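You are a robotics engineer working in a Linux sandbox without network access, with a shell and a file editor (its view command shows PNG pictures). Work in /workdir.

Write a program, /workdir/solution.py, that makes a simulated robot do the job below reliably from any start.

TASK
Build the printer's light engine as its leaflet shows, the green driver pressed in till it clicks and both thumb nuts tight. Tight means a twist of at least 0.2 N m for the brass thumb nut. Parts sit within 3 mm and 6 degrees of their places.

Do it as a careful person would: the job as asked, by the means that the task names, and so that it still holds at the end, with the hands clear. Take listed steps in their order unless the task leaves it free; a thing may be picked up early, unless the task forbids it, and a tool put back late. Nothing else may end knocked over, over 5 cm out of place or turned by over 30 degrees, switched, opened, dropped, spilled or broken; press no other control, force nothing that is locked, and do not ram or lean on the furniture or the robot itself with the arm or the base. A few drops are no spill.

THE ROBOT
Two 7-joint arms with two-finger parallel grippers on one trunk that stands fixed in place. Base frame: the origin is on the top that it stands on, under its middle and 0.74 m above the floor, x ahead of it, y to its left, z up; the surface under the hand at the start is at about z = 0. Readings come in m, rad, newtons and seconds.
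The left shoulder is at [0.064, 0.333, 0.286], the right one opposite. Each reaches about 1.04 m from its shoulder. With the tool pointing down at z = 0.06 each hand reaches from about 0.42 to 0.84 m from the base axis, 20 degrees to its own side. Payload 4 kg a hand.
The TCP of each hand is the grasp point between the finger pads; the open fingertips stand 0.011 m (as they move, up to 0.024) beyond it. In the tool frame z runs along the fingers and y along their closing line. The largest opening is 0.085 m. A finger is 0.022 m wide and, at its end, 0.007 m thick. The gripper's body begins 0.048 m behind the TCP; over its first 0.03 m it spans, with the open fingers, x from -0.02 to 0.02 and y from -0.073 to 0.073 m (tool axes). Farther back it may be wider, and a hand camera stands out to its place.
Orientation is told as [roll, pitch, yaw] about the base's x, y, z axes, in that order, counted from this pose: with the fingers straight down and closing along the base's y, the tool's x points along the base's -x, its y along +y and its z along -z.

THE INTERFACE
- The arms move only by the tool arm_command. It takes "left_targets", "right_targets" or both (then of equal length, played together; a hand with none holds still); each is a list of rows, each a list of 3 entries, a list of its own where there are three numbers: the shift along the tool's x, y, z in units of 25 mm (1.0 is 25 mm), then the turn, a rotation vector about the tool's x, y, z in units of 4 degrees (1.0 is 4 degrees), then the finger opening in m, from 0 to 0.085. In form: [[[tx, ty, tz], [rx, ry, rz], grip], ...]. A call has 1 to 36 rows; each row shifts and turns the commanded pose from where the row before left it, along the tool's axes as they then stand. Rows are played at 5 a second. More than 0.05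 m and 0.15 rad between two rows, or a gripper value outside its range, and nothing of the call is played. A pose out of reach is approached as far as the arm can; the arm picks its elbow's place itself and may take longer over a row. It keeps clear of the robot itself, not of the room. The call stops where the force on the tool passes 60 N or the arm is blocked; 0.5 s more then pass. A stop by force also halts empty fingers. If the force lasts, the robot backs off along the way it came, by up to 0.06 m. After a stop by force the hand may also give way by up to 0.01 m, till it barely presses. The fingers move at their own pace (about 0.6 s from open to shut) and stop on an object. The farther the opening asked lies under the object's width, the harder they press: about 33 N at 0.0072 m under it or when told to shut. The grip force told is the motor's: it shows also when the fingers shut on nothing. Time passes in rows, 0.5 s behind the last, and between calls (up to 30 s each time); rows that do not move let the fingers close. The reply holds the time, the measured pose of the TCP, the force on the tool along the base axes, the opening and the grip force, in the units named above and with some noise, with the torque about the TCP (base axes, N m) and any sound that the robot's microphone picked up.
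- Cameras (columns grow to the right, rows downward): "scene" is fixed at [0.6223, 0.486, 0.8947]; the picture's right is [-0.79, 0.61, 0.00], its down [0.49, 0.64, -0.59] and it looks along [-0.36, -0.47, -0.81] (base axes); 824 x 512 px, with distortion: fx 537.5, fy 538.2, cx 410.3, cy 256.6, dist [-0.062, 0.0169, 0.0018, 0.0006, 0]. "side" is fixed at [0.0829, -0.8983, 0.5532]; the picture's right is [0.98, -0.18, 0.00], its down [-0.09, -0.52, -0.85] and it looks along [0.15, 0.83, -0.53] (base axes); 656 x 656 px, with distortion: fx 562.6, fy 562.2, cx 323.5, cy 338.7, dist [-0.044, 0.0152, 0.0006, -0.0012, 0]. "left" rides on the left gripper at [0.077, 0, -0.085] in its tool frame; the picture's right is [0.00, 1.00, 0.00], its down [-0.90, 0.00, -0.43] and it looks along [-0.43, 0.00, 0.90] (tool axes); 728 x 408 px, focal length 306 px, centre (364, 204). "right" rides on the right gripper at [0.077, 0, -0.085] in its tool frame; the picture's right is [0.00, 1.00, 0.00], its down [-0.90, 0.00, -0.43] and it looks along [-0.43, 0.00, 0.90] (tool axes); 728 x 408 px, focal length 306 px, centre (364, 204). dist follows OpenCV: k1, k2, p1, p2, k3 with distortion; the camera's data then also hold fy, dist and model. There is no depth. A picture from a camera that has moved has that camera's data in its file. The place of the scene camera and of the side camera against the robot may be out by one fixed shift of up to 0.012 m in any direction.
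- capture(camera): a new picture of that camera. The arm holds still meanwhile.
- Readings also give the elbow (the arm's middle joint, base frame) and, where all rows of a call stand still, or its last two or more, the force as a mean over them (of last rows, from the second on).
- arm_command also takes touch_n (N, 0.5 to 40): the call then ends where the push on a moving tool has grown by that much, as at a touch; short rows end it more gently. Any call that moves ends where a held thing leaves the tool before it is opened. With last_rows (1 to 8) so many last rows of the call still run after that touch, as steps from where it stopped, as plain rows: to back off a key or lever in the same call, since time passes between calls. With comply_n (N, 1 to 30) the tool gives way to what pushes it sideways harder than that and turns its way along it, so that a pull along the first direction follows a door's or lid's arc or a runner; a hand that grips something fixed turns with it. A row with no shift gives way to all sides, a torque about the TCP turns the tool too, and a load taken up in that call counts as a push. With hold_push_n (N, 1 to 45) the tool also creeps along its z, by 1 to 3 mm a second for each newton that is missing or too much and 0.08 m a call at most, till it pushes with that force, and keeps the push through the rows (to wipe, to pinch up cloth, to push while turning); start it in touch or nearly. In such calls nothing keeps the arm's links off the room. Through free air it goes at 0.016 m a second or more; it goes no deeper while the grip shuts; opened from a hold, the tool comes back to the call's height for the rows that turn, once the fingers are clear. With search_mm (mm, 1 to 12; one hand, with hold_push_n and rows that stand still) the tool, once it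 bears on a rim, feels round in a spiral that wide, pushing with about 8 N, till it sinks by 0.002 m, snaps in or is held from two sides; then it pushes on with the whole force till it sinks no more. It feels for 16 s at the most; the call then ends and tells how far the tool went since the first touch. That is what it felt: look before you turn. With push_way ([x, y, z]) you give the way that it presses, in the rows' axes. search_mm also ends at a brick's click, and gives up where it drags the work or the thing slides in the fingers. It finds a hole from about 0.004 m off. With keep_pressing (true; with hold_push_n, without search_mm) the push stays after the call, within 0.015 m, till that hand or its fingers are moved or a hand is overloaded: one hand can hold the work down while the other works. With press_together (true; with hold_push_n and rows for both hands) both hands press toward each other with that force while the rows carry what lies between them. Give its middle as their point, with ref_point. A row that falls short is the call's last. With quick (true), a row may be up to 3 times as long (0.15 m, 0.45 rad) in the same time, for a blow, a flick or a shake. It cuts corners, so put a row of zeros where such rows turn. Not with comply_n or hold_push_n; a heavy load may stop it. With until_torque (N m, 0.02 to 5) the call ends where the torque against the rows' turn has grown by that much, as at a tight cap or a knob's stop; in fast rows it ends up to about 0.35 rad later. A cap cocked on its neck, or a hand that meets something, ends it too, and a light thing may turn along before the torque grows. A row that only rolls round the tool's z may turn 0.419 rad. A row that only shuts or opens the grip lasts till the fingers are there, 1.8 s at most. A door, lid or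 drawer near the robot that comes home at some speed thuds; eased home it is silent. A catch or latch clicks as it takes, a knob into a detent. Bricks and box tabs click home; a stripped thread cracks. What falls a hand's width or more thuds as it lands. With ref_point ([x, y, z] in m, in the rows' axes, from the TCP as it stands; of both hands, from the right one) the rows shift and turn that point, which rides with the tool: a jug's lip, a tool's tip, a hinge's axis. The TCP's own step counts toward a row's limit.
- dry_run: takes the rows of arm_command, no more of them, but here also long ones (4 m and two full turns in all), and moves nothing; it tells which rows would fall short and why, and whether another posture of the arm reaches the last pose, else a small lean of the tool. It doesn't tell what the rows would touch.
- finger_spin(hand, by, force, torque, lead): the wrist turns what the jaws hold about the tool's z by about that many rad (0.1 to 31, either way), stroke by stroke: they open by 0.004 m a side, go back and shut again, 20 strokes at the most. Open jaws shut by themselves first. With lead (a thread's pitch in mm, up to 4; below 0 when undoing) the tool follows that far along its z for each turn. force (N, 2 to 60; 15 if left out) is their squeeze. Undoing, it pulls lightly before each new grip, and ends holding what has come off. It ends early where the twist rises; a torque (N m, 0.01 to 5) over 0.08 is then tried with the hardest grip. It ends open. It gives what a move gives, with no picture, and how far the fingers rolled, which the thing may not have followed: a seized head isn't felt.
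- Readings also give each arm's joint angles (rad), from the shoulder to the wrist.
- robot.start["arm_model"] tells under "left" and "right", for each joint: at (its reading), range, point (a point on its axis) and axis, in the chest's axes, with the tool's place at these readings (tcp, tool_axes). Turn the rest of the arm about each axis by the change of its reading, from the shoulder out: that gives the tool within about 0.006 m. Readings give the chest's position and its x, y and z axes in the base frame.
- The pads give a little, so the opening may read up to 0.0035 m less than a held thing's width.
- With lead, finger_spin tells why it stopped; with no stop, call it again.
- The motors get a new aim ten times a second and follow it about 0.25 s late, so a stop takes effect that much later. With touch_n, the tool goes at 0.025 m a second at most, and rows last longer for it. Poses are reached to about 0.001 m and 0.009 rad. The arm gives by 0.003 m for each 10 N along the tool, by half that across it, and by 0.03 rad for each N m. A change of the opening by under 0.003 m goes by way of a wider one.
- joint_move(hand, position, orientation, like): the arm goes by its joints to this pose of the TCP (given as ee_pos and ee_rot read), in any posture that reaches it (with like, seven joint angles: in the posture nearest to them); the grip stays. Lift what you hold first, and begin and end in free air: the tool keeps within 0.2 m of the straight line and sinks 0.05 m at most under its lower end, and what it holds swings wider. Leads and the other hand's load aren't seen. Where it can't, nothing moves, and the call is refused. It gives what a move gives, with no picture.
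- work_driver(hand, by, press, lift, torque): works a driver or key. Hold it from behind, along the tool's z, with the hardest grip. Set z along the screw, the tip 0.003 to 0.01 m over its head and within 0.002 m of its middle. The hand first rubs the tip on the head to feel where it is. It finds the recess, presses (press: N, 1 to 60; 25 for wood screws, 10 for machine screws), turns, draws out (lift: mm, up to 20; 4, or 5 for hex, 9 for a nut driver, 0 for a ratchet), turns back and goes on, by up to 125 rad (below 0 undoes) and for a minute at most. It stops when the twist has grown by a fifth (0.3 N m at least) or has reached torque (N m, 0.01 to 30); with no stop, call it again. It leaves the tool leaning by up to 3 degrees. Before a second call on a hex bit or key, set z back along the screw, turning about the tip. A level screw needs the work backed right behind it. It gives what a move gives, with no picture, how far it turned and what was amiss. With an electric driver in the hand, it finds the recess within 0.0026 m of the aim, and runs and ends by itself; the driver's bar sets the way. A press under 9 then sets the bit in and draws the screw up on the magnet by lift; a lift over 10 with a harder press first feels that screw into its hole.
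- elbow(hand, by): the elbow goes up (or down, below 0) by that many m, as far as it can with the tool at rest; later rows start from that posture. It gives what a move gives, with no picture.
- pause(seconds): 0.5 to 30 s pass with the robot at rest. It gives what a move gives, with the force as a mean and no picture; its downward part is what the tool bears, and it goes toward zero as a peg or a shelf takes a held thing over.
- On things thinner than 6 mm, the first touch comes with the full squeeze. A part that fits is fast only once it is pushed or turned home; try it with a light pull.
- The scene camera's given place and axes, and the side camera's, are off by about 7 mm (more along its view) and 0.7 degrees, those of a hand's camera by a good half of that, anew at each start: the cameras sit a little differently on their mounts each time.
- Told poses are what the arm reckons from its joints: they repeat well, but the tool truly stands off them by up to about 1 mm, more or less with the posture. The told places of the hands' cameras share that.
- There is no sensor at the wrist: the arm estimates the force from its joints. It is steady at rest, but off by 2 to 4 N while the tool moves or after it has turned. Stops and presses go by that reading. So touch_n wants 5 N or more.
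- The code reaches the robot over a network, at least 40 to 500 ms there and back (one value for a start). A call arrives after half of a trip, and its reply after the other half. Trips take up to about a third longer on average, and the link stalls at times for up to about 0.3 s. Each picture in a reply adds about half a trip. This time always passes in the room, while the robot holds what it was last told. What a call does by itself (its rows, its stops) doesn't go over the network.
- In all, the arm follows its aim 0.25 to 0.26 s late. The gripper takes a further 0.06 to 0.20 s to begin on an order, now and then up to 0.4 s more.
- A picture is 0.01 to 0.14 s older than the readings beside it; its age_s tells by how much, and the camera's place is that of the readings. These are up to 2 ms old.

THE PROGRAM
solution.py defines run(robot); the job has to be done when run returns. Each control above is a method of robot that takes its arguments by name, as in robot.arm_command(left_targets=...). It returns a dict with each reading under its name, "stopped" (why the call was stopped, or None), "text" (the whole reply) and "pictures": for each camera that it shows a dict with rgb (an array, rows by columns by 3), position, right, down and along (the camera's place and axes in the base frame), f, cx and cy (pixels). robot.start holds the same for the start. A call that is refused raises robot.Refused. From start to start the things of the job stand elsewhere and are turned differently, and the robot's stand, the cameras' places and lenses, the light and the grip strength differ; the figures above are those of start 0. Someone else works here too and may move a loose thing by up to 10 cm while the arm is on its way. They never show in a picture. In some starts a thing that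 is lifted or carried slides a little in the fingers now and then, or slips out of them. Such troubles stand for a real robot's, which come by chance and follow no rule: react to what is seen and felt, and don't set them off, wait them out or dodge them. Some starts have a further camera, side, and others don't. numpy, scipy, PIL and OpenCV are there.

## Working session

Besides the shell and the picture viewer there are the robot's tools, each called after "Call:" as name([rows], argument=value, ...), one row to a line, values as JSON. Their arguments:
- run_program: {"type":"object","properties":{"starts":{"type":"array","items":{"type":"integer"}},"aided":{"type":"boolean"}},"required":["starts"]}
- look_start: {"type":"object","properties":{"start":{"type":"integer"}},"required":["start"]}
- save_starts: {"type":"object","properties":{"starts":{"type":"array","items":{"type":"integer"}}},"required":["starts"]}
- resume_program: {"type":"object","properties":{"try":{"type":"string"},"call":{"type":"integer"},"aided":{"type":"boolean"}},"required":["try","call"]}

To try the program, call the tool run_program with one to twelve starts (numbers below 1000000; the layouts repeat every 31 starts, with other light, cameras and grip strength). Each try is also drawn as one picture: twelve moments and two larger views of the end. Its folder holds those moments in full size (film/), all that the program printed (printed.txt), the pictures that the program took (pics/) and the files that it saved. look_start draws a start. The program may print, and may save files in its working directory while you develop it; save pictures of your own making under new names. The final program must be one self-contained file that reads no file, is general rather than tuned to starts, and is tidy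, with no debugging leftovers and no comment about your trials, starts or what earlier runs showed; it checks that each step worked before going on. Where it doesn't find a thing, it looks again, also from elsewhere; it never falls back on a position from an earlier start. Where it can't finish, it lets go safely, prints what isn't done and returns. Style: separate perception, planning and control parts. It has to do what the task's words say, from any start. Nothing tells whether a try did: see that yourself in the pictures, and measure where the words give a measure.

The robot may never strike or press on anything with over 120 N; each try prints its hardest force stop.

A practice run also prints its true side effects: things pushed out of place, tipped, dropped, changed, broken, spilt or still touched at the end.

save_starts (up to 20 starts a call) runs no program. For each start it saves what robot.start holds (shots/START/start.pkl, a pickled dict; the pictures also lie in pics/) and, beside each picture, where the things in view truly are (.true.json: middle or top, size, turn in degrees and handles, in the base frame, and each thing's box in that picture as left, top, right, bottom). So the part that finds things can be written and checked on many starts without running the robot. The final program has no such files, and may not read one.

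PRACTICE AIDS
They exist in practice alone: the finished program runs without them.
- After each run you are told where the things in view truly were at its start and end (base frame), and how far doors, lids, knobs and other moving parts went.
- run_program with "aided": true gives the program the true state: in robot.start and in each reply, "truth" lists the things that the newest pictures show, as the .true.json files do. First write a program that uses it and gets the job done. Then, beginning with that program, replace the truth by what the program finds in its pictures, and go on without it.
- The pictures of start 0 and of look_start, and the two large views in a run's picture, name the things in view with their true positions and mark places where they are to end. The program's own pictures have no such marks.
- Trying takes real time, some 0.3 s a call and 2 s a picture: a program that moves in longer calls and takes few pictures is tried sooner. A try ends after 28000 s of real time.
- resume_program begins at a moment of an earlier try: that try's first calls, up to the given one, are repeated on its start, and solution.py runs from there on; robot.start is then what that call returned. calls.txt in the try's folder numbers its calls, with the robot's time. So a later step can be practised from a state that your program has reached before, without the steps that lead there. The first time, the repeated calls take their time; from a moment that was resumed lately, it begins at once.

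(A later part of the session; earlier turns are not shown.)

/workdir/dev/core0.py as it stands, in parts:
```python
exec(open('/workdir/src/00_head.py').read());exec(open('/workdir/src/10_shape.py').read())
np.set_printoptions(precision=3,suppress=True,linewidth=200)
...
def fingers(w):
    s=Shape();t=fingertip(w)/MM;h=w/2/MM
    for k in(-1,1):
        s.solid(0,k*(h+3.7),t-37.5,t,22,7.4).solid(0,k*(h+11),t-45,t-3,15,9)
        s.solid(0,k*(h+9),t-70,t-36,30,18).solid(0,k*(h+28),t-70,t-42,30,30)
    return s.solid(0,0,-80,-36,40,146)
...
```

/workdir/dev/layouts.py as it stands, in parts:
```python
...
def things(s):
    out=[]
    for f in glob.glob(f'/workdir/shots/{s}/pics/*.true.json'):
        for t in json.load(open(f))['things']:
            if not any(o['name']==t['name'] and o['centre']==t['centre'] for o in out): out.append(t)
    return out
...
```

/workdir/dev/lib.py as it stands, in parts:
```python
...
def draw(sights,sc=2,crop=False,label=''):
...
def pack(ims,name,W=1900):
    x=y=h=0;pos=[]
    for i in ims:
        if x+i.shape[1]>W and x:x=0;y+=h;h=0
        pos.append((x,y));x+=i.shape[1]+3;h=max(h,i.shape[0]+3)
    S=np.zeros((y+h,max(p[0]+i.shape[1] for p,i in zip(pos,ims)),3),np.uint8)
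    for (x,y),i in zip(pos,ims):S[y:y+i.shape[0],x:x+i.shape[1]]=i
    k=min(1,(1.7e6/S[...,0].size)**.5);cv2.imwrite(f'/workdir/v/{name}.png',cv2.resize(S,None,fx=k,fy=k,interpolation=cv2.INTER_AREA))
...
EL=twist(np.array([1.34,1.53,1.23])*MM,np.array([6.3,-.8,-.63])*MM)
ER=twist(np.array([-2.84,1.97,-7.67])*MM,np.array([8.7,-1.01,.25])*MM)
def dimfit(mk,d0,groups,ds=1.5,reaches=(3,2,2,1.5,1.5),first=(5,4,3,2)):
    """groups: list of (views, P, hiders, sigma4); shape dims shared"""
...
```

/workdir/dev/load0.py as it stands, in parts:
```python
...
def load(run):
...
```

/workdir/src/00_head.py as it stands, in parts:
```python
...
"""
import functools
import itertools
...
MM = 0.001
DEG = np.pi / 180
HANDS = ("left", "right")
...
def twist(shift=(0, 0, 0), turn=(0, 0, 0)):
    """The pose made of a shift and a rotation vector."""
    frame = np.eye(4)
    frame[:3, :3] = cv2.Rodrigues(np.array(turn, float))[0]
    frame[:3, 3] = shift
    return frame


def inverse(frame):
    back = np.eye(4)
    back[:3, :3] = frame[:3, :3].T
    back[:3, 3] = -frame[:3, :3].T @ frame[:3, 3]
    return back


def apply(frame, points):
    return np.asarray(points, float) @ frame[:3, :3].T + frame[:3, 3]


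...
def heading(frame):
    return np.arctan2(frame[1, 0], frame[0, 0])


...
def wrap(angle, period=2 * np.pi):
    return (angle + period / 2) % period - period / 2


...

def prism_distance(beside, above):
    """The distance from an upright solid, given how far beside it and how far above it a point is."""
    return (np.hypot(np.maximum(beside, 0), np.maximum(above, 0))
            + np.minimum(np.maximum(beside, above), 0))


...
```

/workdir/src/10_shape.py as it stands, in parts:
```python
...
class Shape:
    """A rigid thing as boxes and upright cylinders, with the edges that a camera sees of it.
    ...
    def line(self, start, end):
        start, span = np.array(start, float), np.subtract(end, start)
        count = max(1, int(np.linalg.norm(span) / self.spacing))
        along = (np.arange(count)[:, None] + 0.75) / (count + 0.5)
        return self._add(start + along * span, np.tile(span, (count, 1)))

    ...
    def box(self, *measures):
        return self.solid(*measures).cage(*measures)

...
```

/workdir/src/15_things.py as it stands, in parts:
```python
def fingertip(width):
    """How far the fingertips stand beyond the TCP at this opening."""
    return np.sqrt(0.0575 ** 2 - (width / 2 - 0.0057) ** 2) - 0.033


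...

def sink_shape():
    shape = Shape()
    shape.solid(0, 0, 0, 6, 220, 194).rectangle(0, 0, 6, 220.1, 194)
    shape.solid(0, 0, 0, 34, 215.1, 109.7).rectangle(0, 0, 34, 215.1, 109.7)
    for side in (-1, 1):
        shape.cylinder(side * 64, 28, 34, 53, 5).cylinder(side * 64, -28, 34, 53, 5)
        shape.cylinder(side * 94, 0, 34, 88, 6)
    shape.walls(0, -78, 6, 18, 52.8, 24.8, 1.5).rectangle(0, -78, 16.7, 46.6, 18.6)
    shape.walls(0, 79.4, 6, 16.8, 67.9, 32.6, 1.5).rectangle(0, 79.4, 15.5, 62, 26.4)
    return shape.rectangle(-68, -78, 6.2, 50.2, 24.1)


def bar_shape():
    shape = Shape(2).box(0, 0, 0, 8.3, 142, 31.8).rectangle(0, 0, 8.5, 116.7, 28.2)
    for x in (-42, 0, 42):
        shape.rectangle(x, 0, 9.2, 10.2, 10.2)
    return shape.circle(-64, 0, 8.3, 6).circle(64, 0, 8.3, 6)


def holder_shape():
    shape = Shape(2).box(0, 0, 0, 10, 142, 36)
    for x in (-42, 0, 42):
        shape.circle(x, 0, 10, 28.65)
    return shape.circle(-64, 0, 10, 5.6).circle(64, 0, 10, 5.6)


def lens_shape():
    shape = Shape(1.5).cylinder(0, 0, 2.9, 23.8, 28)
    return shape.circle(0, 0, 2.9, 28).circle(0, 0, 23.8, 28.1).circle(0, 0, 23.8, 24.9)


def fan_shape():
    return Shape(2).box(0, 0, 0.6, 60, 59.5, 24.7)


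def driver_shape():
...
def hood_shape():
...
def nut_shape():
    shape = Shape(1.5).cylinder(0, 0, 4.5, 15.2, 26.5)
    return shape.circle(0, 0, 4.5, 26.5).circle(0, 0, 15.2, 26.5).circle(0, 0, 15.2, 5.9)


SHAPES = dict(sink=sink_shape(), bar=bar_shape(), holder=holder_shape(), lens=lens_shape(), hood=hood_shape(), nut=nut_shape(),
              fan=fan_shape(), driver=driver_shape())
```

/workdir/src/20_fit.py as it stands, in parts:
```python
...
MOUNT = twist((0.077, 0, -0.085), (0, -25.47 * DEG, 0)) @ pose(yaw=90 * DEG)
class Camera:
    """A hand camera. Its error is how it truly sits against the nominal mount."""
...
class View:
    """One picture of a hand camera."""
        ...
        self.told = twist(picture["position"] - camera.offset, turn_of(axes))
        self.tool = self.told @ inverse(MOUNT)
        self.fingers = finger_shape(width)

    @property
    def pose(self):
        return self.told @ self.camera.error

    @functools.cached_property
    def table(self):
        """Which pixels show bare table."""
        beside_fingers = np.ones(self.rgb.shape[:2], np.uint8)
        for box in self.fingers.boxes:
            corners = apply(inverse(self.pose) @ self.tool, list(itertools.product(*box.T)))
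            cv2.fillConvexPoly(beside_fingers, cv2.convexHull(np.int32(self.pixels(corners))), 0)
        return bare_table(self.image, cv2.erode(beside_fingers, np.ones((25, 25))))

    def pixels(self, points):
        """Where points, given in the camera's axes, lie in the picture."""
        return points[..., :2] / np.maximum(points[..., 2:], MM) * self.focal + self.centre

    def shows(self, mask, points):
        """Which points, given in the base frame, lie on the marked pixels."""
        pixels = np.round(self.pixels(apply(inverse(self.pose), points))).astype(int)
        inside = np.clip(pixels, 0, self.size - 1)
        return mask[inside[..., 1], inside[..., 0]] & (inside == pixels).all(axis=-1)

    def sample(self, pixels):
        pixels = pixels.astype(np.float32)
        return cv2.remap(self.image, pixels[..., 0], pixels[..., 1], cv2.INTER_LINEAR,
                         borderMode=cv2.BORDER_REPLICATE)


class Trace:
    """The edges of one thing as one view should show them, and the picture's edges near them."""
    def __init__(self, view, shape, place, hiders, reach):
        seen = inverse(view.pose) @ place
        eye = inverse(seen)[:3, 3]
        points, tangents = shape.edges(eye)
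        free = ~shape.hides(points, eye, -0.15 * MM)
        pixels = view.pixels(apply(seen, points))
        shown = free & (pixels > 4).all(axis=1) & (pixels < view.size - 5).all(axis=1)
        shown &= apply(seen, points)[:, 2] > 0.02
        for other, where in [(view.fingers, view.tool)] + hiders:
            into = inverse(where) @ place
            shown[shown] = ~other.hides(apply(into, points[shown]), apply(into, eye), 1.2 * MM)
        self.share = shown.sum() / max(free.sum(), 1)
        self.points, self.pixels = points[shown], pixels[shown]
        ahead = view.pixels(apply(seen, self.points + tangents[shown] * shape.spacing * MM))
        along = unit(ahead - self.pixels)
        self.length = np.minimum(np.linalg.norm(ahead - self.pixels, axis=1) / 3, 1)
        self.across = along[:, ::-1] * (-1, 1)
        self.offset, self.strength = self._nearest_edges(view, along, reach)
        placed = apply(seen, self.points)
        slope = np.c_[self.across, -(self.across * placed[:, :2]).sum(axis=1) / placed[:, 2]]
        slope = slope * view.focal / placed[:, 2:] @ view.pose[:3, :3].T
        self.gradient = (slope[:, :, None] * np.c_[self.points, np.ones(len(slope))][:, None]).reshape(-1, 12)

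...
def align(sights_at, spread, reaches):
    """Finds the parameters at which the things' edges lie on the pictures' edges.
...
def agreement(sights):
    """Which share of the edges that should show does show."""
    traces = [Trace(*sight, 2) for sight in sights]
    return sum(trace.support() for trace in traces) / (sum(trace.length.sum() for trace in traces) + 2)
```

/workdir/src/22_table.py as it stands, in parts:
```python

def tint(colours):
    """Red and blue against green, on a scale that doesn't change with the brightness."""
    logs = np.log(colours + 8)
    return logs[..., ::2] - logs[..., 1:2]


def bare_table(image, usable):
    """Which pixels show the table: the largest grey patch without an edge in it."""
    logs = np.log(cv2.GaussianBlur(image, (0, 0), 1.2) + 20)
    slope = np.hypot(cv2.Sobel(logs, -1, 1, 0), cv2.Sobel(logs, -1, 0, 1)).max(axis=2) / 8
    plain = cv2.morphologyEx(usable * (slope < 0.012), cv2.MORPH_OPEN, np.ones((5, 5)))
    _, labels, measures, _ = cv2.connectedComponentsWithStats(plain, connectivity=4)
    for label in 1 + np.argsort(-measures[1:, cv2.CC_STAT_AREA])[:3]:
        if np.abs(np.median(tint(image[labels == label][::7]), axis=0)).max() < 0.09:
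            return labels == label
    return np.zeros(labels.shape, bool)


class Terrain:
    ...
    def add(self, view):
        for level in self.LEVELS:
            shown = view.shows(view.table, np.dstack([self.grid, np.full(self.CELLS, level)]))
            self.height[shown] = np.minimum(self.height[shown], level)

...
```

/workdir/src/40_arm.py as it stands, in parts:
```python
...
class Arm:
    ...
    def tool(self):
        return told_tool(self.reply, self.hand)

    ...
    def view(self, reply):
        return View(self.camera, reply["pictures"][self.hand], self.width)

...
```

```bash
free -m; ls /workdir/runs/016_start0
```

```text
               total        used        free      shared  buff/cache   available
Mem:            3984         371        3147          13         691        3612
Swap:              0           0           0
calls.txt
film
film.png
pics
printed.txt
solution.py
survey.pkl
```

```bash
cd /workdir/dev && cat >> lib.py <<'E'

KIND={'heat sink':'sink','lamp bar':'bar','lens holder':'holder','domed lens':'lens','cooling fan':'fan','light hood':'hood','driver module':'driver','brass thumb nut':'nut'}
SURV=[0,1,2,3,5,8,9,11,14,15,16,17]
def survey_of(s,first=False,run='016'):
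    st,out=pickle.load(open(f'/workdir/runs/{run}_start{s}/survey.pkl','rb'))
    cams={h:Camera(st,h) for h in HANDS};V=[]
    for i,h,w,p in [(-1,h,st[h+'_grip_width'],st['pictures'][h]) for h in HANDS]+out:
        if i<5 or not first:V.append(View(cams[h],p,w));V[-1].tag=h[0]+str(i)
    return st,cams,V
def truth_of(s):
    from layouts import things
    return [(KIND[t['name']],pose(*t['centre'][:2],0,t['yaw']*DEG)) for t in things(s) if t['name'] in KIND]
def bgr(v,sc=1,label=''):
    im=cv2.resize((255*(v.rgb[...,::-1]/255.)**.8).astype(np.uint8),None,fx=sc,fy=sc,interpolation=cv2.INTER_AREA if sc<1 else cv2.INTER_CUBIC);cv2.putText(im,label,(3,14),0,.5,(0,255,255),1);return im
E
python3 -c "
from lib import *
st,c,V=survey_of(14,True)
pack([bgr(v,.66,v.tag) for v in V],'a',1500)
"
```

```text
(no output)
```

View /workdir/v/a.png

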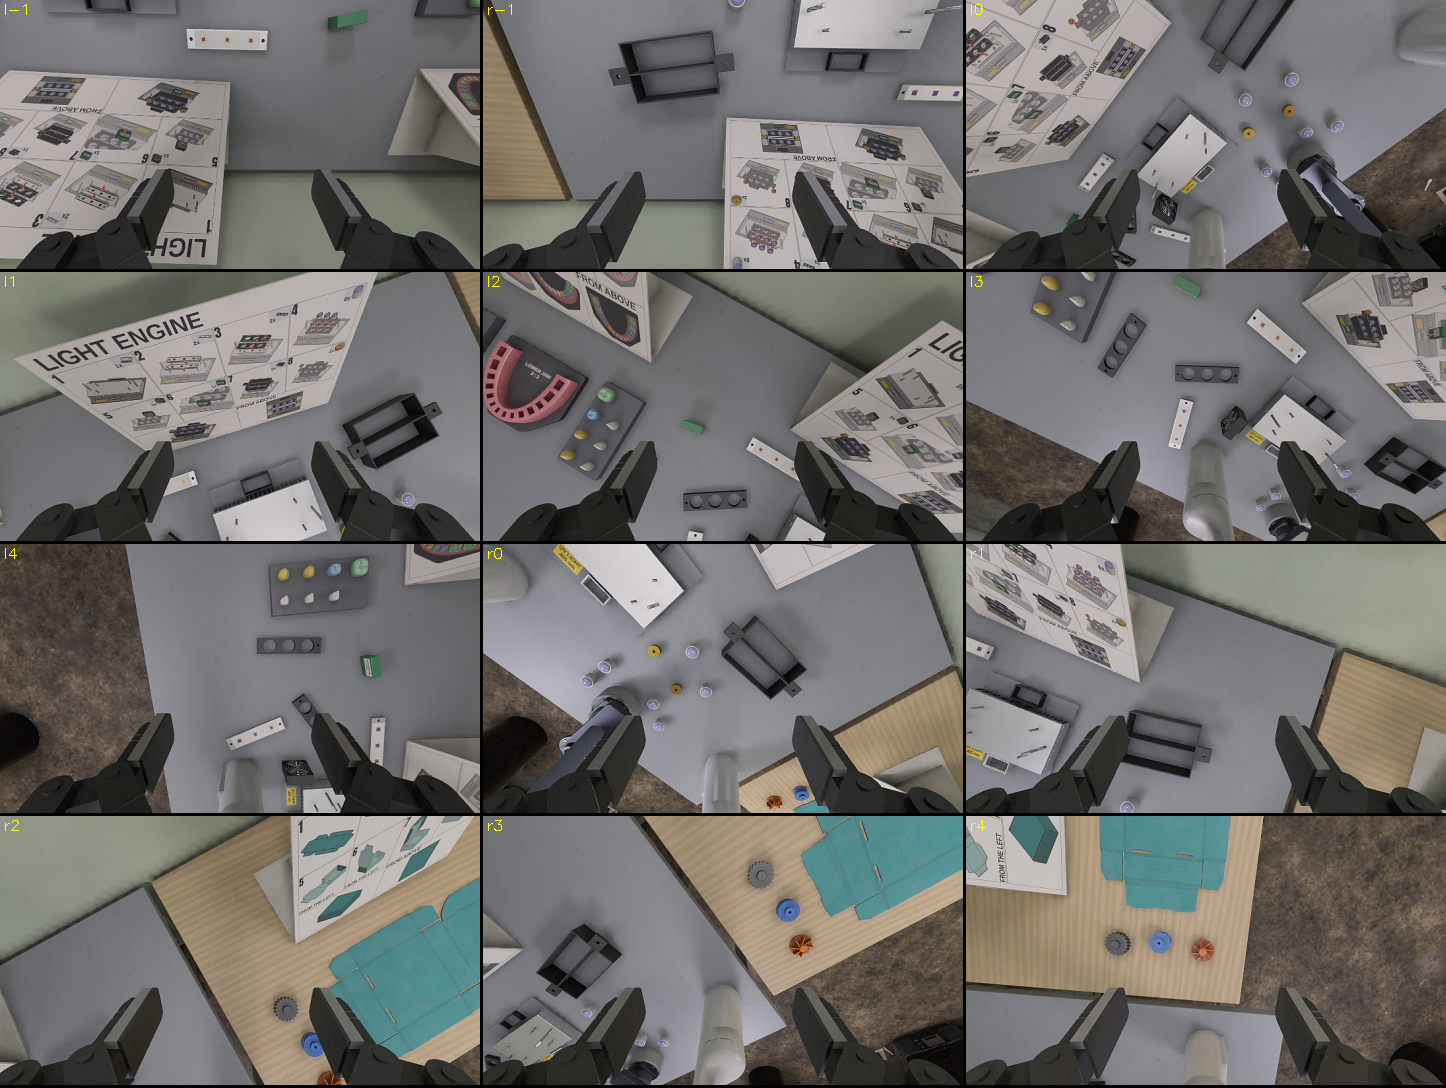

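```bash
cd /workdir/dev && cat > a10.py <<'E'
from lib import *
st,c,V=survey_of(0)
for h,E in zip(HANDS,(EL,ER)):c[h].error=E;print(c[h].offset*1000)
def mk(d):
    s=Shape(1)
    for side in(-1,1):
        s.box(d['x'],side*(d['half']+d['t']/2),d['tip']-d['len'],d['tip'],d['w'],d['t'])
    return s
d0=dict(x=0,half=42.6,t=7.4,tip=fingertip(.0852)/MM,len=37.5,w=22)
ims=[]
for h in HANDS:
    vs=[v for v in V if v.camera.hand==h]
    im=np.median([v.rgb for v in vs],axis=0);v=vs[0];v.rgb=im.astype(np.uint8);v.image=np.float32(im);v.fingers=Shape()
    ims.append(draw([(v,mk(d0),v.tool,[])],3,True))
pack(ims,'a',1500)
E
python3 a10.py
```

```text
[ 0.1  1.1 -0.3]
[0.6   0.993 0.   ]
```

View /workdir/v/a.png

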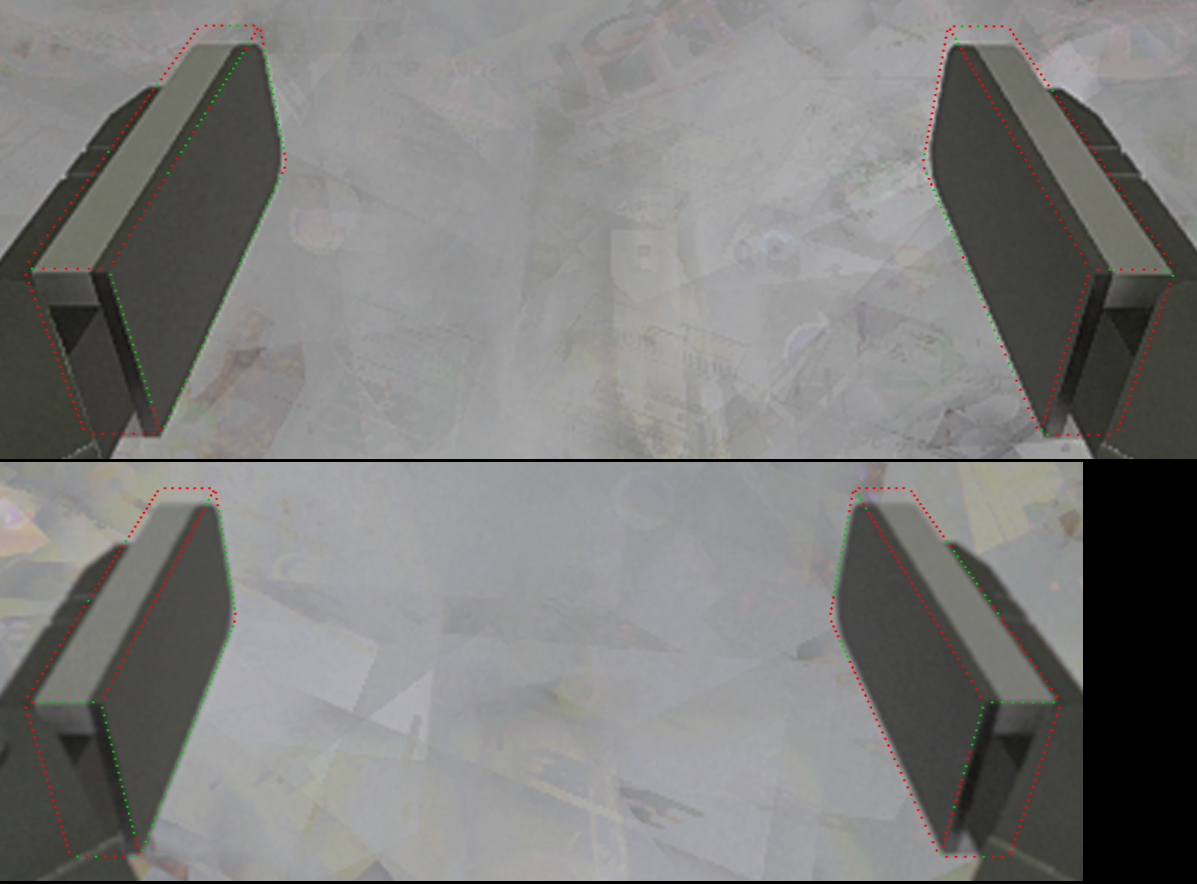

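```bash
cd /workdir/dev && cat > a11.py <<'E'
from lib import *
def calib(vs,things,reaches=(8,6,4,3,2,2,1.5)):
    pairs=[]
    for i,v in enumerate(vs):
        for j,(k,P) in enumerate(things):
            if np.linalg.norm(P[:3,3]-v.pose[:3,3])<.7 and Trace(v,SHAPES[k],P,[],2).share>.4:pairs.append((i,j))
    n=len(things)
    def f(x):
        E=vs[0].camera.error@twist(x[:3],x[3:6])
        C=[v.pose@inverse(twist(x[6+3*n+3*i:][:3])@v.told@E) for i,v in enumerate(vs)]
        Q=[P@pose(x[6+3*j],x[7+3*j],0,x[8+3*j]) for j,(k,P) in enumerate(things)]
        return [(vs[i],SHAPES[things[j][0]],C[i]@Q[j],[]) for i,j in pairs]
    x=align(f,[.004,.004,.006]+[.007]*3+[.002,.002,.02]*n+[3e-4]*3*len(vs),reaches)
    return x,agreement(f(x)),len(pairs)
if __name__=='__main__':
    out={}
    for s in SURV:
      for first in(True,False):
        st,c,V=survey_of(s,first);T=truth_of(s)
        for h in HANDS:
            t=time.time();x,a,n=calib([v for v in V if v.camera.hand==h],T);out[s,h,first]=x[:6]
            print(s,h[0],(x[:6]*1000).round(1),'%.2f'%a,n,'%.1fs'%(time.time()-t),end='   ')
        print()
    pickle.dump(out,open('/tmp/cal.pkl','wb'))
E
python3 a11.py
```

```text
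0 l [ 1.   1.9  1.3  7.   0.4 -2. ] 0.84 33 0.7s   0 r [-2.3  3.8 -7.4 12.6 -2.3  1. ] 0.66 29 0.7s   
0 l [ 0.9  1.7  1.4  6.8  0.6 -1.6] 0.83 49 1.2s   0 r [-3.3  2.7 -7.3 10.6 -0.3  2. ] 0.68 46 1.1s   
1 l [ 3.9 -2.8 -3.   0.6 -5.5  5.7] 0.65 29 0.7s   1 r [-1.   0.5 -5.8  3.   5.6 -1.3] 0.75 30 0.7s   
1 l [ 2.9 -2.6 -2.2  0.9 -4.1  5.8] 0.66 51 1.4s   1 r [-1.2  0.8 -5.4  3.5  5.8 -0.4] 0.75 45 1.1s   
2 l [0.1 0.1 7.2 4.5 0.5 1.5] 0.80 36 0.8s   2 r [ 0.6 -1.2 -6.6 -4.5  0.7  6. ] 0.74 24 0.5s   
2 l [0.1 0.1 7.3 4.5 0.6 1.3] 0.80 54 1.3s   2 r [ 0.8 -0.3 -6.6 -2.6  0.4  6.2] 0.73 42 0.9s   
3 l [-4.5  0.1 -3.8  3.8 11.4 -7.1] 0.72 33 0.7s   3 r [-1.   1.4  0.4 -2.1 -1.6  4.4] 0.85 29 0.6s   
3 l [-4.6  0.5 -4.4  4.9 11.6 -7. ] 0.74 51 1.3s   3 r [-0.9  1.4  0.6 -2.2 -1.9  4.5] 0.85 47 1.2s   
5 l [ 0.7  2.1 -4.6 -0.3  5.4  2.2] 0.63 13 0.3s   5 r [-0.1  2.2  7.2  2.8 -3.5 -0.6] 0.82 46 1.0s   
5 l [ 2.5  0.5 -4.9 -4.4  2.2  0.4] 0.65 27 0.7s   5 r [-0.1  2.   7.2  2.8 -3.5 -0.8] 0.83 74 1.7s   
8 l [-4.4 -1.8 -3.  -2.2 -0.1 -2.9] 0.78 29 0.7s   8 r [  3.3   3.8  -8.3   1.9 -11.5  -3. ] 0.81 30 0.7s   
8 l [-4.5 -2.3 -2.9 -3.   0.3 -2.8] 0.77 47 1.3s   8 r [  3.2   3.9  -8.3   2.2 -11.3  -2.6] 0.81 48 1.3s   
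9 l [-3.7  2.5 -3.7 -0.5  2.8  0.5] 0.78 31 0.7s   9 r [ 9.6 -1.1 -1.1  5.9 -3.2 -1.4] 0.66 18 0.5s   
9 l [-3.4  2.3 -3.9 -0.8  2.   0.5] 0.79 51 1.3s   9 r [ 8.9 -1.2 -1.5  5.1 -2.1 -0.5] 0.66 33 1.0s   
11 l [-2.7 -0.7 10.3  0.6 10.9  1.3] 0.62 17 0.6s   11 r [ 0.8  1.7  1.3 -8.1 -0.9 -0.1] 0.78 35 0.9s   
11 l [-0.1  1.1  9.3  2.8  5.7  2.8] 0.65 30 1.1s   11 r [ 0.2  0.7  1.1 -9.6  0.4 -0.3] 0.76 59 1.8s   
14 l [-2.8  0.8 -3.7  5.7  4.5 -1.9] 0.82 29 0.9s   14 r [ 2.6 -0.6  4.8 -3.4  3.8 -2.7] 0.82 18 0.6s   
14 l [-2.4  0.2 -3.8  4.7  3.8 -2. ] 0.83 47 1.5s   14 r [ 2.3 -0.5  4.9 -3.2  4.1 -2.2] 0.79 32 1.1s   
15 l [-0.7  2.4  4.8  0.6  3.1 -6.8] 0.68 31 0.9s   15 r [ 0.5 -6.3  1.9 -0.8  6.1  3.6] 0.63 23 0.7s   
15 l [ 0.   1.7  4.7 -1.   1.8 -7. ] 0.68 51 1.6s   15 r [ 2.  -1.5  2.5 10.7 -0.4  4.7] 0.55 39 1.1s   
16 l [ 0.8 -3.3  3.5 -0.6 -0.9  0.7] 0.83 39 1.1s   16 r [-0.2 -0.8 -0.7  3.8 -2.8  6.4] 0.77 23 0.7s   
16 l [ 1.  -3.4  3.5 -0.9 -1.3 -0.2] 0.82 56 1.7s   16 r [-0.1 -0.8 -0.9  3.9 -2.9  6.8] 0.76 42 1.4s   
17 l [ 2.7  4.4  3.4  7.4 -2.1  0.1] 0.74 24 0.6s   17 r [ 3.7  3.5 -3.8  0.  -4.6  5.6] 0.82 15 0.4s   
17 l [ 3.   4.9  3.3  8.2 -2.8 -0.3] 0.74 51 1.7s   17 r [ 3.1  2.8 -3.3 -1.5 -2.6  5.3] 0.80 31 1.0s   
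```

```bash
cd /workdir/dev && cat > a12.py <<'E'
from lib import *
cal=pickle.load(open('/tmp/cal.pkl','rb'))
def mk(d):
    s=Shape(1)
    for side in(-1,1):
        y=side*d['half']
        s.line((-11,y,d['base']+.5),(-11,y,d['base']+33.2)).line((11,side*d['half2'],d['base']+.5),(11,side*d['half2'],d['base']+33.2))
        s.line((-7,side*d['half3'],d['tip']),(7,side*d['half3'],d['tip'])).line((10,y+side*1.1,d['corner']),(10,y+side*6.3,d['corner']))
        s.line((11,side*d['out'],d['base']+.5),(11,side*d['out'],d['base']+33.2)).line((11,y+side*1.5,d['base']),(11,y+side*7,d['base']))
    return s
d0=dict(half=42.7,half2=42.7,half3=42.7,out=49.9,tip=11.1,corner=9.3,base=-26.5)
G=[]
for s in SURV:
    st,c,V=survey_of(s,True)
    for h in HANDS:
        if (s,h) in((15,'right'),(5,'left'),(11,'left')):continue
        x=cal[s,h,False];c[h].error=twist(x[:3],x[3:]);v=[v for v in V if v.camera.hand==h][1];v.fingers=Shape()
        sh=mk(d0);f=lambda x:[(v,sh,v.tool@twist(x),[])];y=align(f,[.002]*3,[8,6,4,3,2]);print(s,h,st[h+'_grip_width'],(y*1000).round(1),'%.2f'%agreement(f(y)))
        G.append(([v],v.tool,[],[5e-4]*3+[1e-3]))
B=dimfit(mk,d0,G,ds=.5)
pack([draw([b],2,True) for b in B[:4]],'a',1700)
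E
python3 a12.py
```

```text
0 left 0.0852 [-0.6  0.2  0.1] 0.50
0 right 0.0852 [-1.  -0.5  0.4] 0.54
1 left 0.0852 [-0.  -0.4  0.5] 0.44
1 right 0.0852 [ 0.2  0.1 -1. ] 0.56
2 left 0.0851 [-0.5  0.2 -0.3] 0.49
2 right 0.0851 [ 0.1 -0.6 -0.7] 0.57
3 left 0.0852 [-0.9 -0.2 -0.1] 0.46
3 right 0.0852 [0.1 0.1 0.3] 0.60
5 right 0.085 [ 0.4  0.  -0.2] 0.67
8 left 0.0852 [-0.6  0.2  0.2] 0.49
8 right 0.0852 [ 0.2  0.2 -0.2] 0.60
9 left 0.0852 [-0.1 -0.3  0.3] 0.48
9 right 0.0852 [-0.3  0.3 -0. ] 0.49
11 right 0.0851 [-0.  -0.2 -0.5] 0.59
14 left 0.0853 [-0.4 -0.2  0.7] 0.51
14 right 0.0853 [-0.1  0.7  0.4] 0.55
15 left 0.0851 [-0.7  0.9 -0. ] 0.41
16 left 0.0853 [-0.4  0.4  1.2] 0.46
16 right 0.0853 [-0.1  0.4 -0.1] 0.55
17 left 0.0853 [ 0.1  0.1 -0.2] 0.52
17 right 0.0853 [-0.2  0.2  0.1] 0.54
agree 0.76 [-0.3 -0.  -0.1  0.1 -0.6 -0.2  0.2 -0.3  0.6 -0.3 -0.   0.3  0.1  0.1 -0.7 -0.6 -0.2 -0.  -0.3  1.2  0.  -0.5 -0.3  0.7 -0.5 -0.4 -0.3  0.6 -0.   0.1  0.4  0.2  0.2  0.   0.  -0.2 -0.2 -0.  -0.1
  0.3  0.1  0.2 -0.  -0.1  0.1 -0.   0.   0.3  0.1  0.1 -0.2 -0.7 -0.1 -0.2 -0.3  0.5  0.2 -0.2  0.2 -0.4  0.2  0.4  0.2 -0.8 -0.3  0.6 -0.3 -0.4  0.2  0.3  0.6  0.4 -0.2  0.3  0.1 -0.5 -0.   0.1
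  0.1  0.  -0.3  0.1  0.3 -0.2] half 42.79(0.05); half2 42.76(0.07); half3 42.70(0.13); out 49.42(0.08); tip 10.84(0.30); corner 8.95(0.17); base -26.52(0.13)
```

```bash
cd /workdir && python3 - <<'E'
p='/workdir/src/15_things.py';s=open(p).read()
s=s.replace('''def sink_shape():''','''def pad_shape():
    """The edges of the fully opened pads."""
    shape = Shape(1)
    for side in (-1, 1):
        for x, y in ((-11, 42.8), (11, 42.8), (11, 49.4)):
            shape.line((x, side * y, -26), (x, side * y, 6.7))
        shape.line((-7, side * 42.7, 10.9), (7, side * 42.7, 10.9))
        shape.line((10, side * 43.9, 9), (10, side * 49, 9))
        shape.line((11, side * 44.2, -26.5), (11, side * 49.5, -26.5))
    return shape


def sink_shape():''')
s=s.rstrip('\n')+'\nPADS = pad_shape()\n'
open(p,'w').write(s)
p='/workdir/src/20_fit.py';s=open(p).read()
s=s.replace('''        for other, where in [(view.fingers, view.tool)] + hiders:''','''        for other, where in hiders + ([] if shape is PADS else [(view.fingers, view.tool)]):''')
open(p,'w').write(s)
E
cat > src/24_find.py <<'E'


def find_pads(view):
    """Sets the camera's place on the hand by where the open fingers show in its picture."""
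    fits = []
    for shift in itertools.product((-5 * MM, 0, 5 * MM), repeat=3):
        def sights_at(change):
            return [(view, PADS, view.tool @ twist(shift + change), [])]
        sights = sights_at(align(sights_at, [3 * MM] * 3, (9, 7, 5, 3, 2)))
        fits.append((agreement(sights), sights[0][2]))
    seeming = max(fits, key=lambda fit: fit[0])[1]
    view.camera.error = inverse(MOUNT) @ inverse(seeming) @ view.pose
E
cd dev && cat > a13.py <<'E'
from lib import *
cal=pickle.load(open('/tmp/cal.pkl','rb'));S={}
SPOT=dict(sink=[(x,y,34) for x in(-80,-40,0,40,80) for y in(-40,0,40)],bar=[(x,y,8.5) for x in(-54,-27,-15,15,27,54) for y in(-8,0,8)],holder=[(x,y,10) for x in(-60,-21,21,60) for y in(-12,-8,8,12)],
 lens=[(x,y,26) for x in(-6,-3,0,3,6) for y in(-6,-3,0,3,6)],nut=[(8*np.cos(a),8*np.sin(a),14) for a in np.arange(12)*np.pi/6],fan=[(x,0,z) for x in(-20,-10,0,10,20) for z in(15,35,55)],driver=[(x,y,39) for x in(-16,-8,0,8,16) for y in(-3,0,3)],
 hood=[(s*x,y,44) for s in(-1,1) for x in(83,102) for y in(-8,0,8)])
for s in SURV:
    st,c,V=survey_of(s)
    for h,v in zip(HANDS,V):
        find_pads(v);x=cal[s,h,False];E=twist(x[:3],x[3:]);print(s,h[0],((MOUNT@c[h].error@inverse(MOUNT@E))[:3,3]*1000).round(1),'%.2f'%agreement([(v,PADS,v.tool,[])]),end=' | ');c[h].error=E
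    if s%2:print()
    for v in V:
        if not v.table.any():continue
        ref=np.median(v.image[v.table][::11],axis=0)
        for k,P in truth_of(s):
            d=v.pose[:3,3]-P[:3,3]
            if np.hypot(*d[:2])>d[2]*1.1 or Trace(v,SHAPES[k],P,[],2).share<.9:continue
            f=lambda x:[(v,SHAPES[k],P@pose(x[0],x[1],0,x[2]),[])];x=align(f,[.002,.002,.02],[3,2,1.5]);Q=f(x)[0][2]
            col=v.sample(v.pixels(apply(inverse(v.pose)@Q,np.array(SPOT[k])*MM))[None])[0]
            S.setdefault(k,[]).append(np.r_[np.median(np.log((col[:,1]+8)/(ref[1]+8))),np.median(tint(col)-tint(ref),axis=0),agreement(f(x))])
for k,a in S.items():print(k,len(a),*np.percentile(a,[3,10,50,90,97],axis=0).T.round(2))
E
python3 a13.py
```

```text
0 l [0.2 0.1 0.2] 0.73 | 0 r [-5.2  2.9  5.8] 0.41 | 1 l [-6.5 -2.4  6.3] 0.40 | 1 r [-0.2 -0.   0.8] 0.67 | 
2 l [0.1 0.1 0.3] 0.79 | 2 r [-0.   0.5  0.4] 0.63 | 3 l [-5.3 -1.6  6.2] 0.40 | 3 r [ 0.1 -0.2 -0.6] 0.80 | 
5 l [-5.8  1.7  5.2] 0.42 | 5 r [-0.3 -0.   0.1] 0.81 | 
8 l [0.2 0.2 0.1] 0.67 | 8 r [-1.3 -0.9  0.8] 0.49 | 9 l [-0.2  0.1  0.1] 0.71 | 9 r [-5.9 -3.4  5.1] 0.45 | 
11 l [ 0.1  0.3 -1.1] 0.50 | 11 r [0.2 0.3 0.5] 0.73 | 
14 l [-1.4  1.   0.9] 0.47 | 14 r [ -1.4   0.3 -11.6] 0.40 | 15 l [ 0.3 -0.5  0.6] 0.66 | 15 r [ 2.2 -2.2  0.8] 0.58 | 
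16 l [-0.3 -0.3 -0.7] 0.78 | 16 r [-1.   0.2  0.9] 0.45 | 17 l [-1.  -0.8  1.3] 0.49 | 17 r [-4.   2.8  7.2] 0.39 | 
holder 121 [-1.05 -0.95 -0.65 -0.46 -0.3 ] [0.01 0.01 0.02 0.03 0.04] [-0.04 -0.03 -0.01  0.01  0.03] [0.61 0.71 0.85 0.93 0.94]
lens 317 [-0.05 -0.    0.1   0.2   0.26] [0.03 0.03 0.04 0.05 0.05] [0.18 0.2  0.22 0.24 0.25] [0.57 0.61 0.73 0.85 0.89]
fan 45 [-0.91 -0.87 -0.73 -0.46 -0.4 ] [-0.01 -0.    0.01  0.03  0.03] [-0.04 -0.04 -0.02  0.02  0.04] [0.7  0.74 0.84 0.89 0.92]
hood 53 [-0.91 -0.82 -0.65 -0.59 -0.56] [0.01 0.01 0.02 0.03 0.03] [-0.03 -0.02 -0.01  0.    0.01] [0.63 0.65 0.78 0.88 0.88]
driver 52 [-0.1  -0.07  0.01  0.12  0.14] [-0.7  -0.67 -0.5  -0.42 -0.39] [-0.45 -0.43 -0.34 -0.29 -0.26] [0.71 0.73 0.83 0.89 0.91]
nut 102 [-0.29 -0.23  0.06  0.41  0.54] [0.09 0.13 0.22 0.24 0.26] [-1.07 -1.03 -0.98 -0.79 -0.54] [0.82 0.84 0.9  0.93 0.93]
sink 35 [0.23 0.31 0.45 0.57 0.61] [0.   0.01 0.01 0.02 0.02] [-0.04 -0.04 -0.03 -0.    0.  ] [0.6  0.62 0.71 0.76 0.78]
bar 91 [0.4  0.42 0.49 0.56 0.59] [0.01 0.02 0.02 0.03 0.03] [-0.06 -0.05 -0.04 -0.02 -0.01] [0.58 0.61 0.71 0.8  0.83]
```

```bash
cd /workdir && cat > src/24_find.py <<'E'


def edge_field(image, blur):
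    """Each pixel's edge as a vector, up to 1 long, at twice the angle of its normal."""
    logs = np.log(cv2.GaussianBlur(image, (0, 0), blur) + 20)
    right, down = cv2.Sobel(logs, -1, 1, 0) / 8, cv2.Sobel(logs, -1, 0, 1) / 8
    field = doubled(np.stack([right, down], axis=-1)).mean(axis=2)
    return field / (np.linalg.norm(field, axis=2, keepdims=True) + 0.03 ** 2)


def doubled(vectors):
    x, y = vectors[..., 0], vectors[..., 1]
    return np.stack([x * x - y * y, 2 * x * y], axis=-1)


def best_shifts(view, shape, place, shifts, count):
    """The shifts, in the base frame, that bring the shape's edges best onto the picture's."""
    trace = Trace(view, shape, place, [], 1)
    points = apply(inverse(view.pose), apply(place, trace.points[::2]) + shifts[:, None])
    pixels = np.clip(np.round(view.pixels(points)).astype(int), 0, view.size - 1)
    found = edge_field(view.image, 0.8)[pixels[..., 1], pixels[..., 0]]
    merit = (found * doubled(trace.across[::2])).sum(axis=(1, 2))
    return shifts[np.argsort(-merit)[:count]]


def lattice(*ranges):
    return np.stack(np.meshgrid(*ranges), axis=-1).reshape(-1, len(ranges))


def find_pads(view):
    """Sets the camera's place on the hand by where the open fingers show in its picture."""
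    fits = [fit(view, PADS, twist(shift) @ view.tool, [MM, MM, MM, 0, 0, 0])
            for shift in best_shifts(view, PADS, view.tool, lattice(*[np.arange(-13, 14) * MM] * 3), 8)]
    seeming, _ = max(fits, key=lambda found: found[1])
    view.camera.error = inverse(MOUNT) @ inverse(seeming) @ view.pose
E
cat >> src/20_fit.py <<'E'


def fit(view, shape, place, spread, hiders=(), reaches=(4, 3, 2, 1.5)):
    """The pose near the given one that suits the picture best, and how well it does.

    The spread tells how far it may be off along and about its own axes.
    """
    def sights_at(change):
        return [(view, shape, place @ twist(change[:3], change[3:]), list(hiders))]

    sights = sights_at(align(sights_at, spread, reaches))
    return sights[0][2], agreement(sights)
E
cd dev && python3 a13.py | head -7
```

```text
0 l [0.2 0.1 0.2] 0.73 | 0 r [ 0.5  0.2 -0.3] 0.73 | 1 l [-0.7  0.2  0.3] 0.71 | 1 r [-0.2 -0.   0.7] 0.67 | 
2 l [0.1 0.1 0.3] 0.79 | 2 r [-0.   0.5  0.3] 0.64 | 3 l [0.5 0.7 0.4] 0.67 | 3 r [ 0.1 -0.2 -0.6] 0.80 | 
5 l [-0.1 -0.5  0.1] 0.69 | 5 r [-0.3 -0.   0.1] 0.81 | 
8 l [0.2 0.2 0.1] 0.67 | 8 r [-0.1 -0.2 -0.4] 0.63 | 9 l [-0.2  0.1  0.1] 0.72 | 9 r [-0.2 -0.2  0.2] 0.66 | 
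11 l [1.  1.1 0.6] 0.81 | 11 r [0.2 0.3 0.5] 0.73 | 
14 l [-0.3  0.3 -0.2] 0.70 | 14 r [-0.2 -0.4 -0.1] 0.76 | 15 l [ 0.3 -0.5  0.7] 0.66 | 15 r [ 2.2 -2.2  0.9] 0.58 | 
16 l [-0.3 -0.3 -0.7] 0.78 | 16 r [ 0.1 -0.6 -0.4] 0.68 | 17 l [-0.1 -0.1 -0.2] 0.67 | 17 r [ 0.4 -0.4 -0.6] 0.65 | 
```

```bash
cd /workdir && python3 - <<'E'
p='/workdir/src/15_things.py';s=open(p).read()
i=s.index('SHAPES = dict')
s=s[:i]+'''@dataclasses.dataclass(eq=False)
class Kind:
    """What the leaflet and the parts themselves tell of one kind of part.

    All parts but the heat sink look and fit the same after half a turn.
    """

    name: str
    shape: Shape
    top: float            # the height of its top face
    spots: np.ndarray     # points that show its colour
    colour: tuple         # its brightness and tint against the table's
    seats: tuple = ()     # its places on the heat sink
    width: float = 0.0    # between the fingers
    tip: float = 0.0      # the height of the fingertips on it
    hover: float = 0.0    # the height over its seat at which it is still free
    round: bool = False


def seats(xs, ys, z):
    return tuple(pose(x * MM, y * MM, z * MM) for y in ys for x in xs)


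WHITE, BLACK, VIOLET = (0.48, 0.02, -0.04), (-0.7, 0.02, -0.01), (0.1, 0.04, 0.22)
GREEN, BRASS = (0.0, -0.52, -0.35), (0.1, 0.2, -0.92)

PADS = pad_shape()
SINK = Kind("heat sink", sink_shape(), 0.034, lattice((-80, -40, 0, 40, 80), (-51, 0, 51), [34]) * MM, WHITE)
BAR = Kind("lamp bar", bar_shape(), 0.0085, lattice((-54, -21, 21, 54), (-8, 0, 8), [8]) * MM, WHITE,
           seats([0], (28, -28), 34), width=0.032, tip=0.002, hover=0.023)
HOLDER = Kind("lens holder", holder_shape(), 0.01, lattice((-60, -21, 21, 60), (-11, 11), [10]) * MM, BLACK,
              seats([0], (28, -28), 43), width=0.036, tip=0.002, hover=0.015)
LENS = Kind("lens", lens_shape(), 0.024, lattice((-5, 0, 5), (-5, 0, 5), [26]) * MM, VIOLET,
            seats((0, -42, 42), (28, -28), 43.7), width=0.028, tip=0.012, hover=0.014, round=True)
FAN = Kind("fan", fan_shape(), 0.06, lattice((-20, 0, 20), [0], (25, 40, 55)) * MM, BLACK,
           seats([0], [79.5], 6), width=0.025, tip=0.042, hover=0.015)
DRIVER = Kind("driver", driver_shape(), 0.041, lattice((-16, -8, 0, 8, 16), (-3, 3), [39]) * MM, GREEN,
              seats([0], [-78], 6), width=0.018, tip=0.022, hover=0.016)
HOOD = Kind("hood", hood_shape(), 0.045, lattice((-102, -83, 83, 102), (-8, 0, 8), [44]) * MM, BLACK,
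            seats([0], [0], 34), width=0.003, tip=0.030, hover=0.020)
NUT = Kind("thumb nut", nut_shape(), 0.015, lattice((-7, -5, 5, 7), (-5, 5), [14]) * MM, BRASS,
           seats((94, -94), [0], 79), width=0.0265, tip=0.004, hover=0.012, round=True)
STEPS = (BAR, HOLDER, LENS, FAN, DRIVER, HOOD, NUT)
'''
open(p,'w').write(s)
p='/workdir/src/24_find.py';s=open(p).read()
L='''def lattice(*ranges):
    return np.stack(np.meshgrid(*ranges), axis=-1).reshape(-1, len(ranges))


'''
s=s.replace(L,'')+'''

def colour_match(view, kind, place):
    """From 0 to 1: how well the colour at this place suits the kind."""
    colours = view.sample(view.pixels(apply(inverse(view.pose) @ place, kind.spots))[None])[0]
    misfit = np.median(shade(colours), axis=0) - view.table_shade - kind.colour
    allowed = (0.4, 0.07, 0.07) + np.abs(kind.colour) * (0, 0.4, 0.35)
    return np.exp(-0.5 * ((misfit / allowed) ** 4).sum())


@functools.lru_cache(maxsize=None)
def top_patterns(kind):
    """The cell size, and for each turn the edge field of the kind's top face."""
    shape = kind.shape
    cell = 1.5 * MM if shape.radius < 0.07 else 2.5 * MM
    top = (shape.points[:, 2] > kind.top - 1.2 * MM) & (np.abs(shape.tangents[:, 2]) < 0.5)
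    half = int(np.linalg.norm(shape.points[top, :2], axis=1).max() / cell) + 2
    patterns = []
    for yaw in np.linspace(0, np.pi, 1 if kind.round else int(1.2 * half), endpoint=False):
        pattern = np.zeros((2 * half + 1, 2 * half + 1, 2), np.float32)
        cells = np.round(apply(pose(yaw=yaw), shape.points[top])[:, :2] / cell).astype(int) + half
        np.add.at(pattern, tuple(cells.T), -doubled(apply(pose(yaw=yaw), shape.tangents[top])) / top.sum())
        patterns.append((yaw, pattern))
    return cell, half, patterns


def likely_places(view, kind, low, high, count):
    """Poses between the two corners at which the picture shows something like the kind's top."""
    cell, half, patterns = top_patterns(kind)
    grid = np.moveaxis(np.indices(np.int32((high - low) / cell) + 2 * half + 1), 0, -1)
    grid = np.dstack([low + (grid - half) * cell, np.full(grid.shape[:2], kind.top)])
    field = edge_field(view.sample(view.pixels(apply(inverse(view.pose), grid))), 0.8)
    field *= view.shows(view.beside_fingers, grid)[..., None]
    merit, turn = -1, 0
    for yaw, pattern in patterns:
        match = cv2.matchTemplate(field, pattern, cv2.TM_CCORR)
        merit, turn = np.maximum(merit, match), np.where(match > merit, yaw, turn)
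    peaks = np.argwhere((merit == ndimage.maximum_filter(merit, 7)) & (merit > 0.12))
    peaks = sorted(map(tuple, peaks), key=merit.__getitem__, reverse=True)[:40 * count]
    places = [pose(*(low + np.multiply(peak, cell)), 0, turn[peak]) for peak in peaks]
    return [place for place in places if colour_match(view, kind, place) > 0.3][:count]


def on_table(kind, spread=3 * MM):
    """How far the pose of a thing that stands on the table may be off."""
    return [spread, spread, 0.3 * MM, 0, 0, 0 if kind.round else spread / 0.05]


def sightings(view, kind, low, high, hiders=()):
    """Where the picture shows things of this kind, each with how sure that is."""
    found = []
    for guess in likely_places(view, kind, low, high, len(kind.seats) + 4):
        turns = (0, np.pi) if kind is SINK else (0,)
        place, agreed = max((fit(view, kind.shape, guess @ pose(yaw=turn), on_table(kind), hiders)
                             for turn in turns), key=lambda fitted: fitted[1])
        shown = min(Trace(view, kind.shape, place, list(hiders), 1).share / 0.7, 1)
        found.append((agreed * shown * colour_match(view, kind, place), place))
    return sorted(found, key=lambda sighting: -sighting[0])
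'''
open(p,'w').write(s)
p='/workdir/src/00_head.py';s=open(p).read()
s=s.replace('def prism_distance',L+'def prism_distance').replace('import functools','import dataclasses\nimport functools')
open(p,'w').write(s)
p='/workdir/src/22_table.py';s=open(p).read()
s=s.replace('''def tint(colours):
    """Red and blue against green, on a scale that doesn't change with the brightness."""
    logs = np.log(colours + 8)
    return logs[..., ::2] - logs[..., 1:2]''','''def shade(colours):
    """The brightness, and red and blue against green, all on a log scale."""
    red, green, blue = np.moveaxis(np.log(colours + 8), -1, 0)
    return np.stack([green, red - green, blue - green], axis=-1)''').replace('np.median(tint(image[labels == label][::7]), axis=0)','np.median(shade(image[labels == label][::7]), axis=0)[1:]')
open(p,'w').write(s)
p='/workdir/src/20_fit.py';s=open(p).read()
i=s.index('    @functools.cached_property\n    def table');j=s.index('    def pixels(')
s=s[:i]+'''    @functools.cached_property
    def beside_fingers(self):
        mask = np.ones(self.rgb.shape[:2], np.uint8)
        for box in self.fingers.boxes:
            corners = apply(inverse(self.pose) @ self.tool, list(itertools.product(*box.T)))
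            cv2.fillConvexPoly(mask, cv2.convexHull(np.int32(self.pixels(corners))), 0)
        return cv2.erode(mask, np.ones((9, 9))) > 0

    @functools.cached_property
    def table(self):
        return bare_table(self.image, self.beside_fingers)

    @functools.cached_property
    def table_shade(self):
        shown = self.table if self.table.any() else self.beside_fingers
        return np.median(shade(self.image[shown][::7]), axis=0)

'''+s[j:]
open(p,'w').write(s)
E
cd dev && cat >> lib.py <<'E'
K=dict(sink=SINK,bar=BAR,holder=HOLDER,lens=LENS,fan=FAN,driver=DRIVER,hood=HOOD,nut=NUT);SHAPES={k:v.shape for k,v in K.items()}
E
cat > a14.py <<'E'
from lib import *
from multiprocessing import Pool
cv2.setNumThreads(1)
def one(s):
    st,c,V=survey_of(s,s!=17);T=truth_of(s);out=[]
    for v in V[:2]:find_pads(v)
    t=time.time()
    for v in V:
        g=lattice(np.arange(-.3,1.3,.02),np.arange(-1.2,1.2,.02),[0]);g=g[v.shows(v.table,g)&(np.linalg.norm(g[:,:2]-v.pose[:2,3],axis=1)<1.2*v.pose[2,3])]
        if len(g)<20:continue
        for k in K:
            for sc,P in sightings(v,K[k],g.min(0)[:2],g.max(0)[:2]):
                d,a=min((np.linalg.norm((P-Q)[:2,3]),0 if K[k].round else abs(wrap(heading(P)-heading(Q),2*np.pi if k=='sink' else np.pi))) for kk,Q in T if kk==k)
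                out.append((s,v.tag,k,sc,d,a,P))
    print(s,time.time()-t,end='; ');return out
if __name__=='__main__':
    R=sum(Pool(2).map(one,SURV),[]);pickle.dump(R,open('/tmp/det.pkl','wb'))
    for k in K:
        tp=[r[3] for r in R if r[2]==k and r[4]<.008 and r[5]<.15];fp=sorted([(round(r[3],2),r[0],r[1],int(r[4]*1000),int(r[5]/DEG)) for r in R if r[2]==k and not(r[4]<.008 and r[5]<.15)])[::-1]
        best=[(round(float(max([r[3] for r in R if r[0]==s and r[2]==k and np.linalg.norm((r[6]-Q)[:2,3])<.008 and r[5]<.15]+[0])),2),s) for s in SURV for kk,Q in truth_of(s) if kk==k]
        print(k,len(tp),'worst',sorted(best)[:4],'fp',[(float(a),*b) for a,*b in fp[:5]])
E
OMP_NUM_THREADS=1 python3 a14.py
```

```text
multiprocessing.pool.RemoteTraceback: 
"""
Traceback (most recent call last):
  File "/workdir/dev/a14.py", line 9, in one
    g=lattice(np.arange(-.3,1.3,.02),np.arange(-1.2,1.2,.02),[0]);g=g[v.shows(v.table,g)&(np.linalg.norm(g[:,:2]-v.pose[:2,3],axis=1)<1.2*v.pose[2,3])]
                                                                              ^^^^^^^
  File "/workdir/src/20_fit.py", line 47, in table
    return bare_table(self.image, self.beside_fingers)
  File "/workdir/src/22_table.py", line 13, in bare_table
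    plain = cv2.morphologyEx(usable * (slope < 0.012), cv2.MORPH_OPEN, np.ones((5, 5)))
cv2.error: OpenCV(4.12.0) :-1: error: (-5:Bad argument) in function 'morphologyEx'
> Overload resolution failed:
>  - src data type = bool is not supported
>  - Expected Ptr<cv::UMat> for argument 'src'

"""

The above exception was the direct cause of the following exception:

Traceback (most recent call last):
  File "/workdir/dev/a14.py", line 17, in <module>
    R=sum(Pool(2).map(one,SURV),[]);pickle.dump(R,open('/tmp/det.pkl','wb'))
          ~~~~~~~~~~~^^^^^^^^^^
cv2.error: OpenCV(4.12.0) :-1: error: (-5:Bad argument) in function 'morphologyEx'
> Overload resolution failed:
>  - src data type = bool is not supported
>  - Expected Ptr<cv::UMat> for argument 'src'
```

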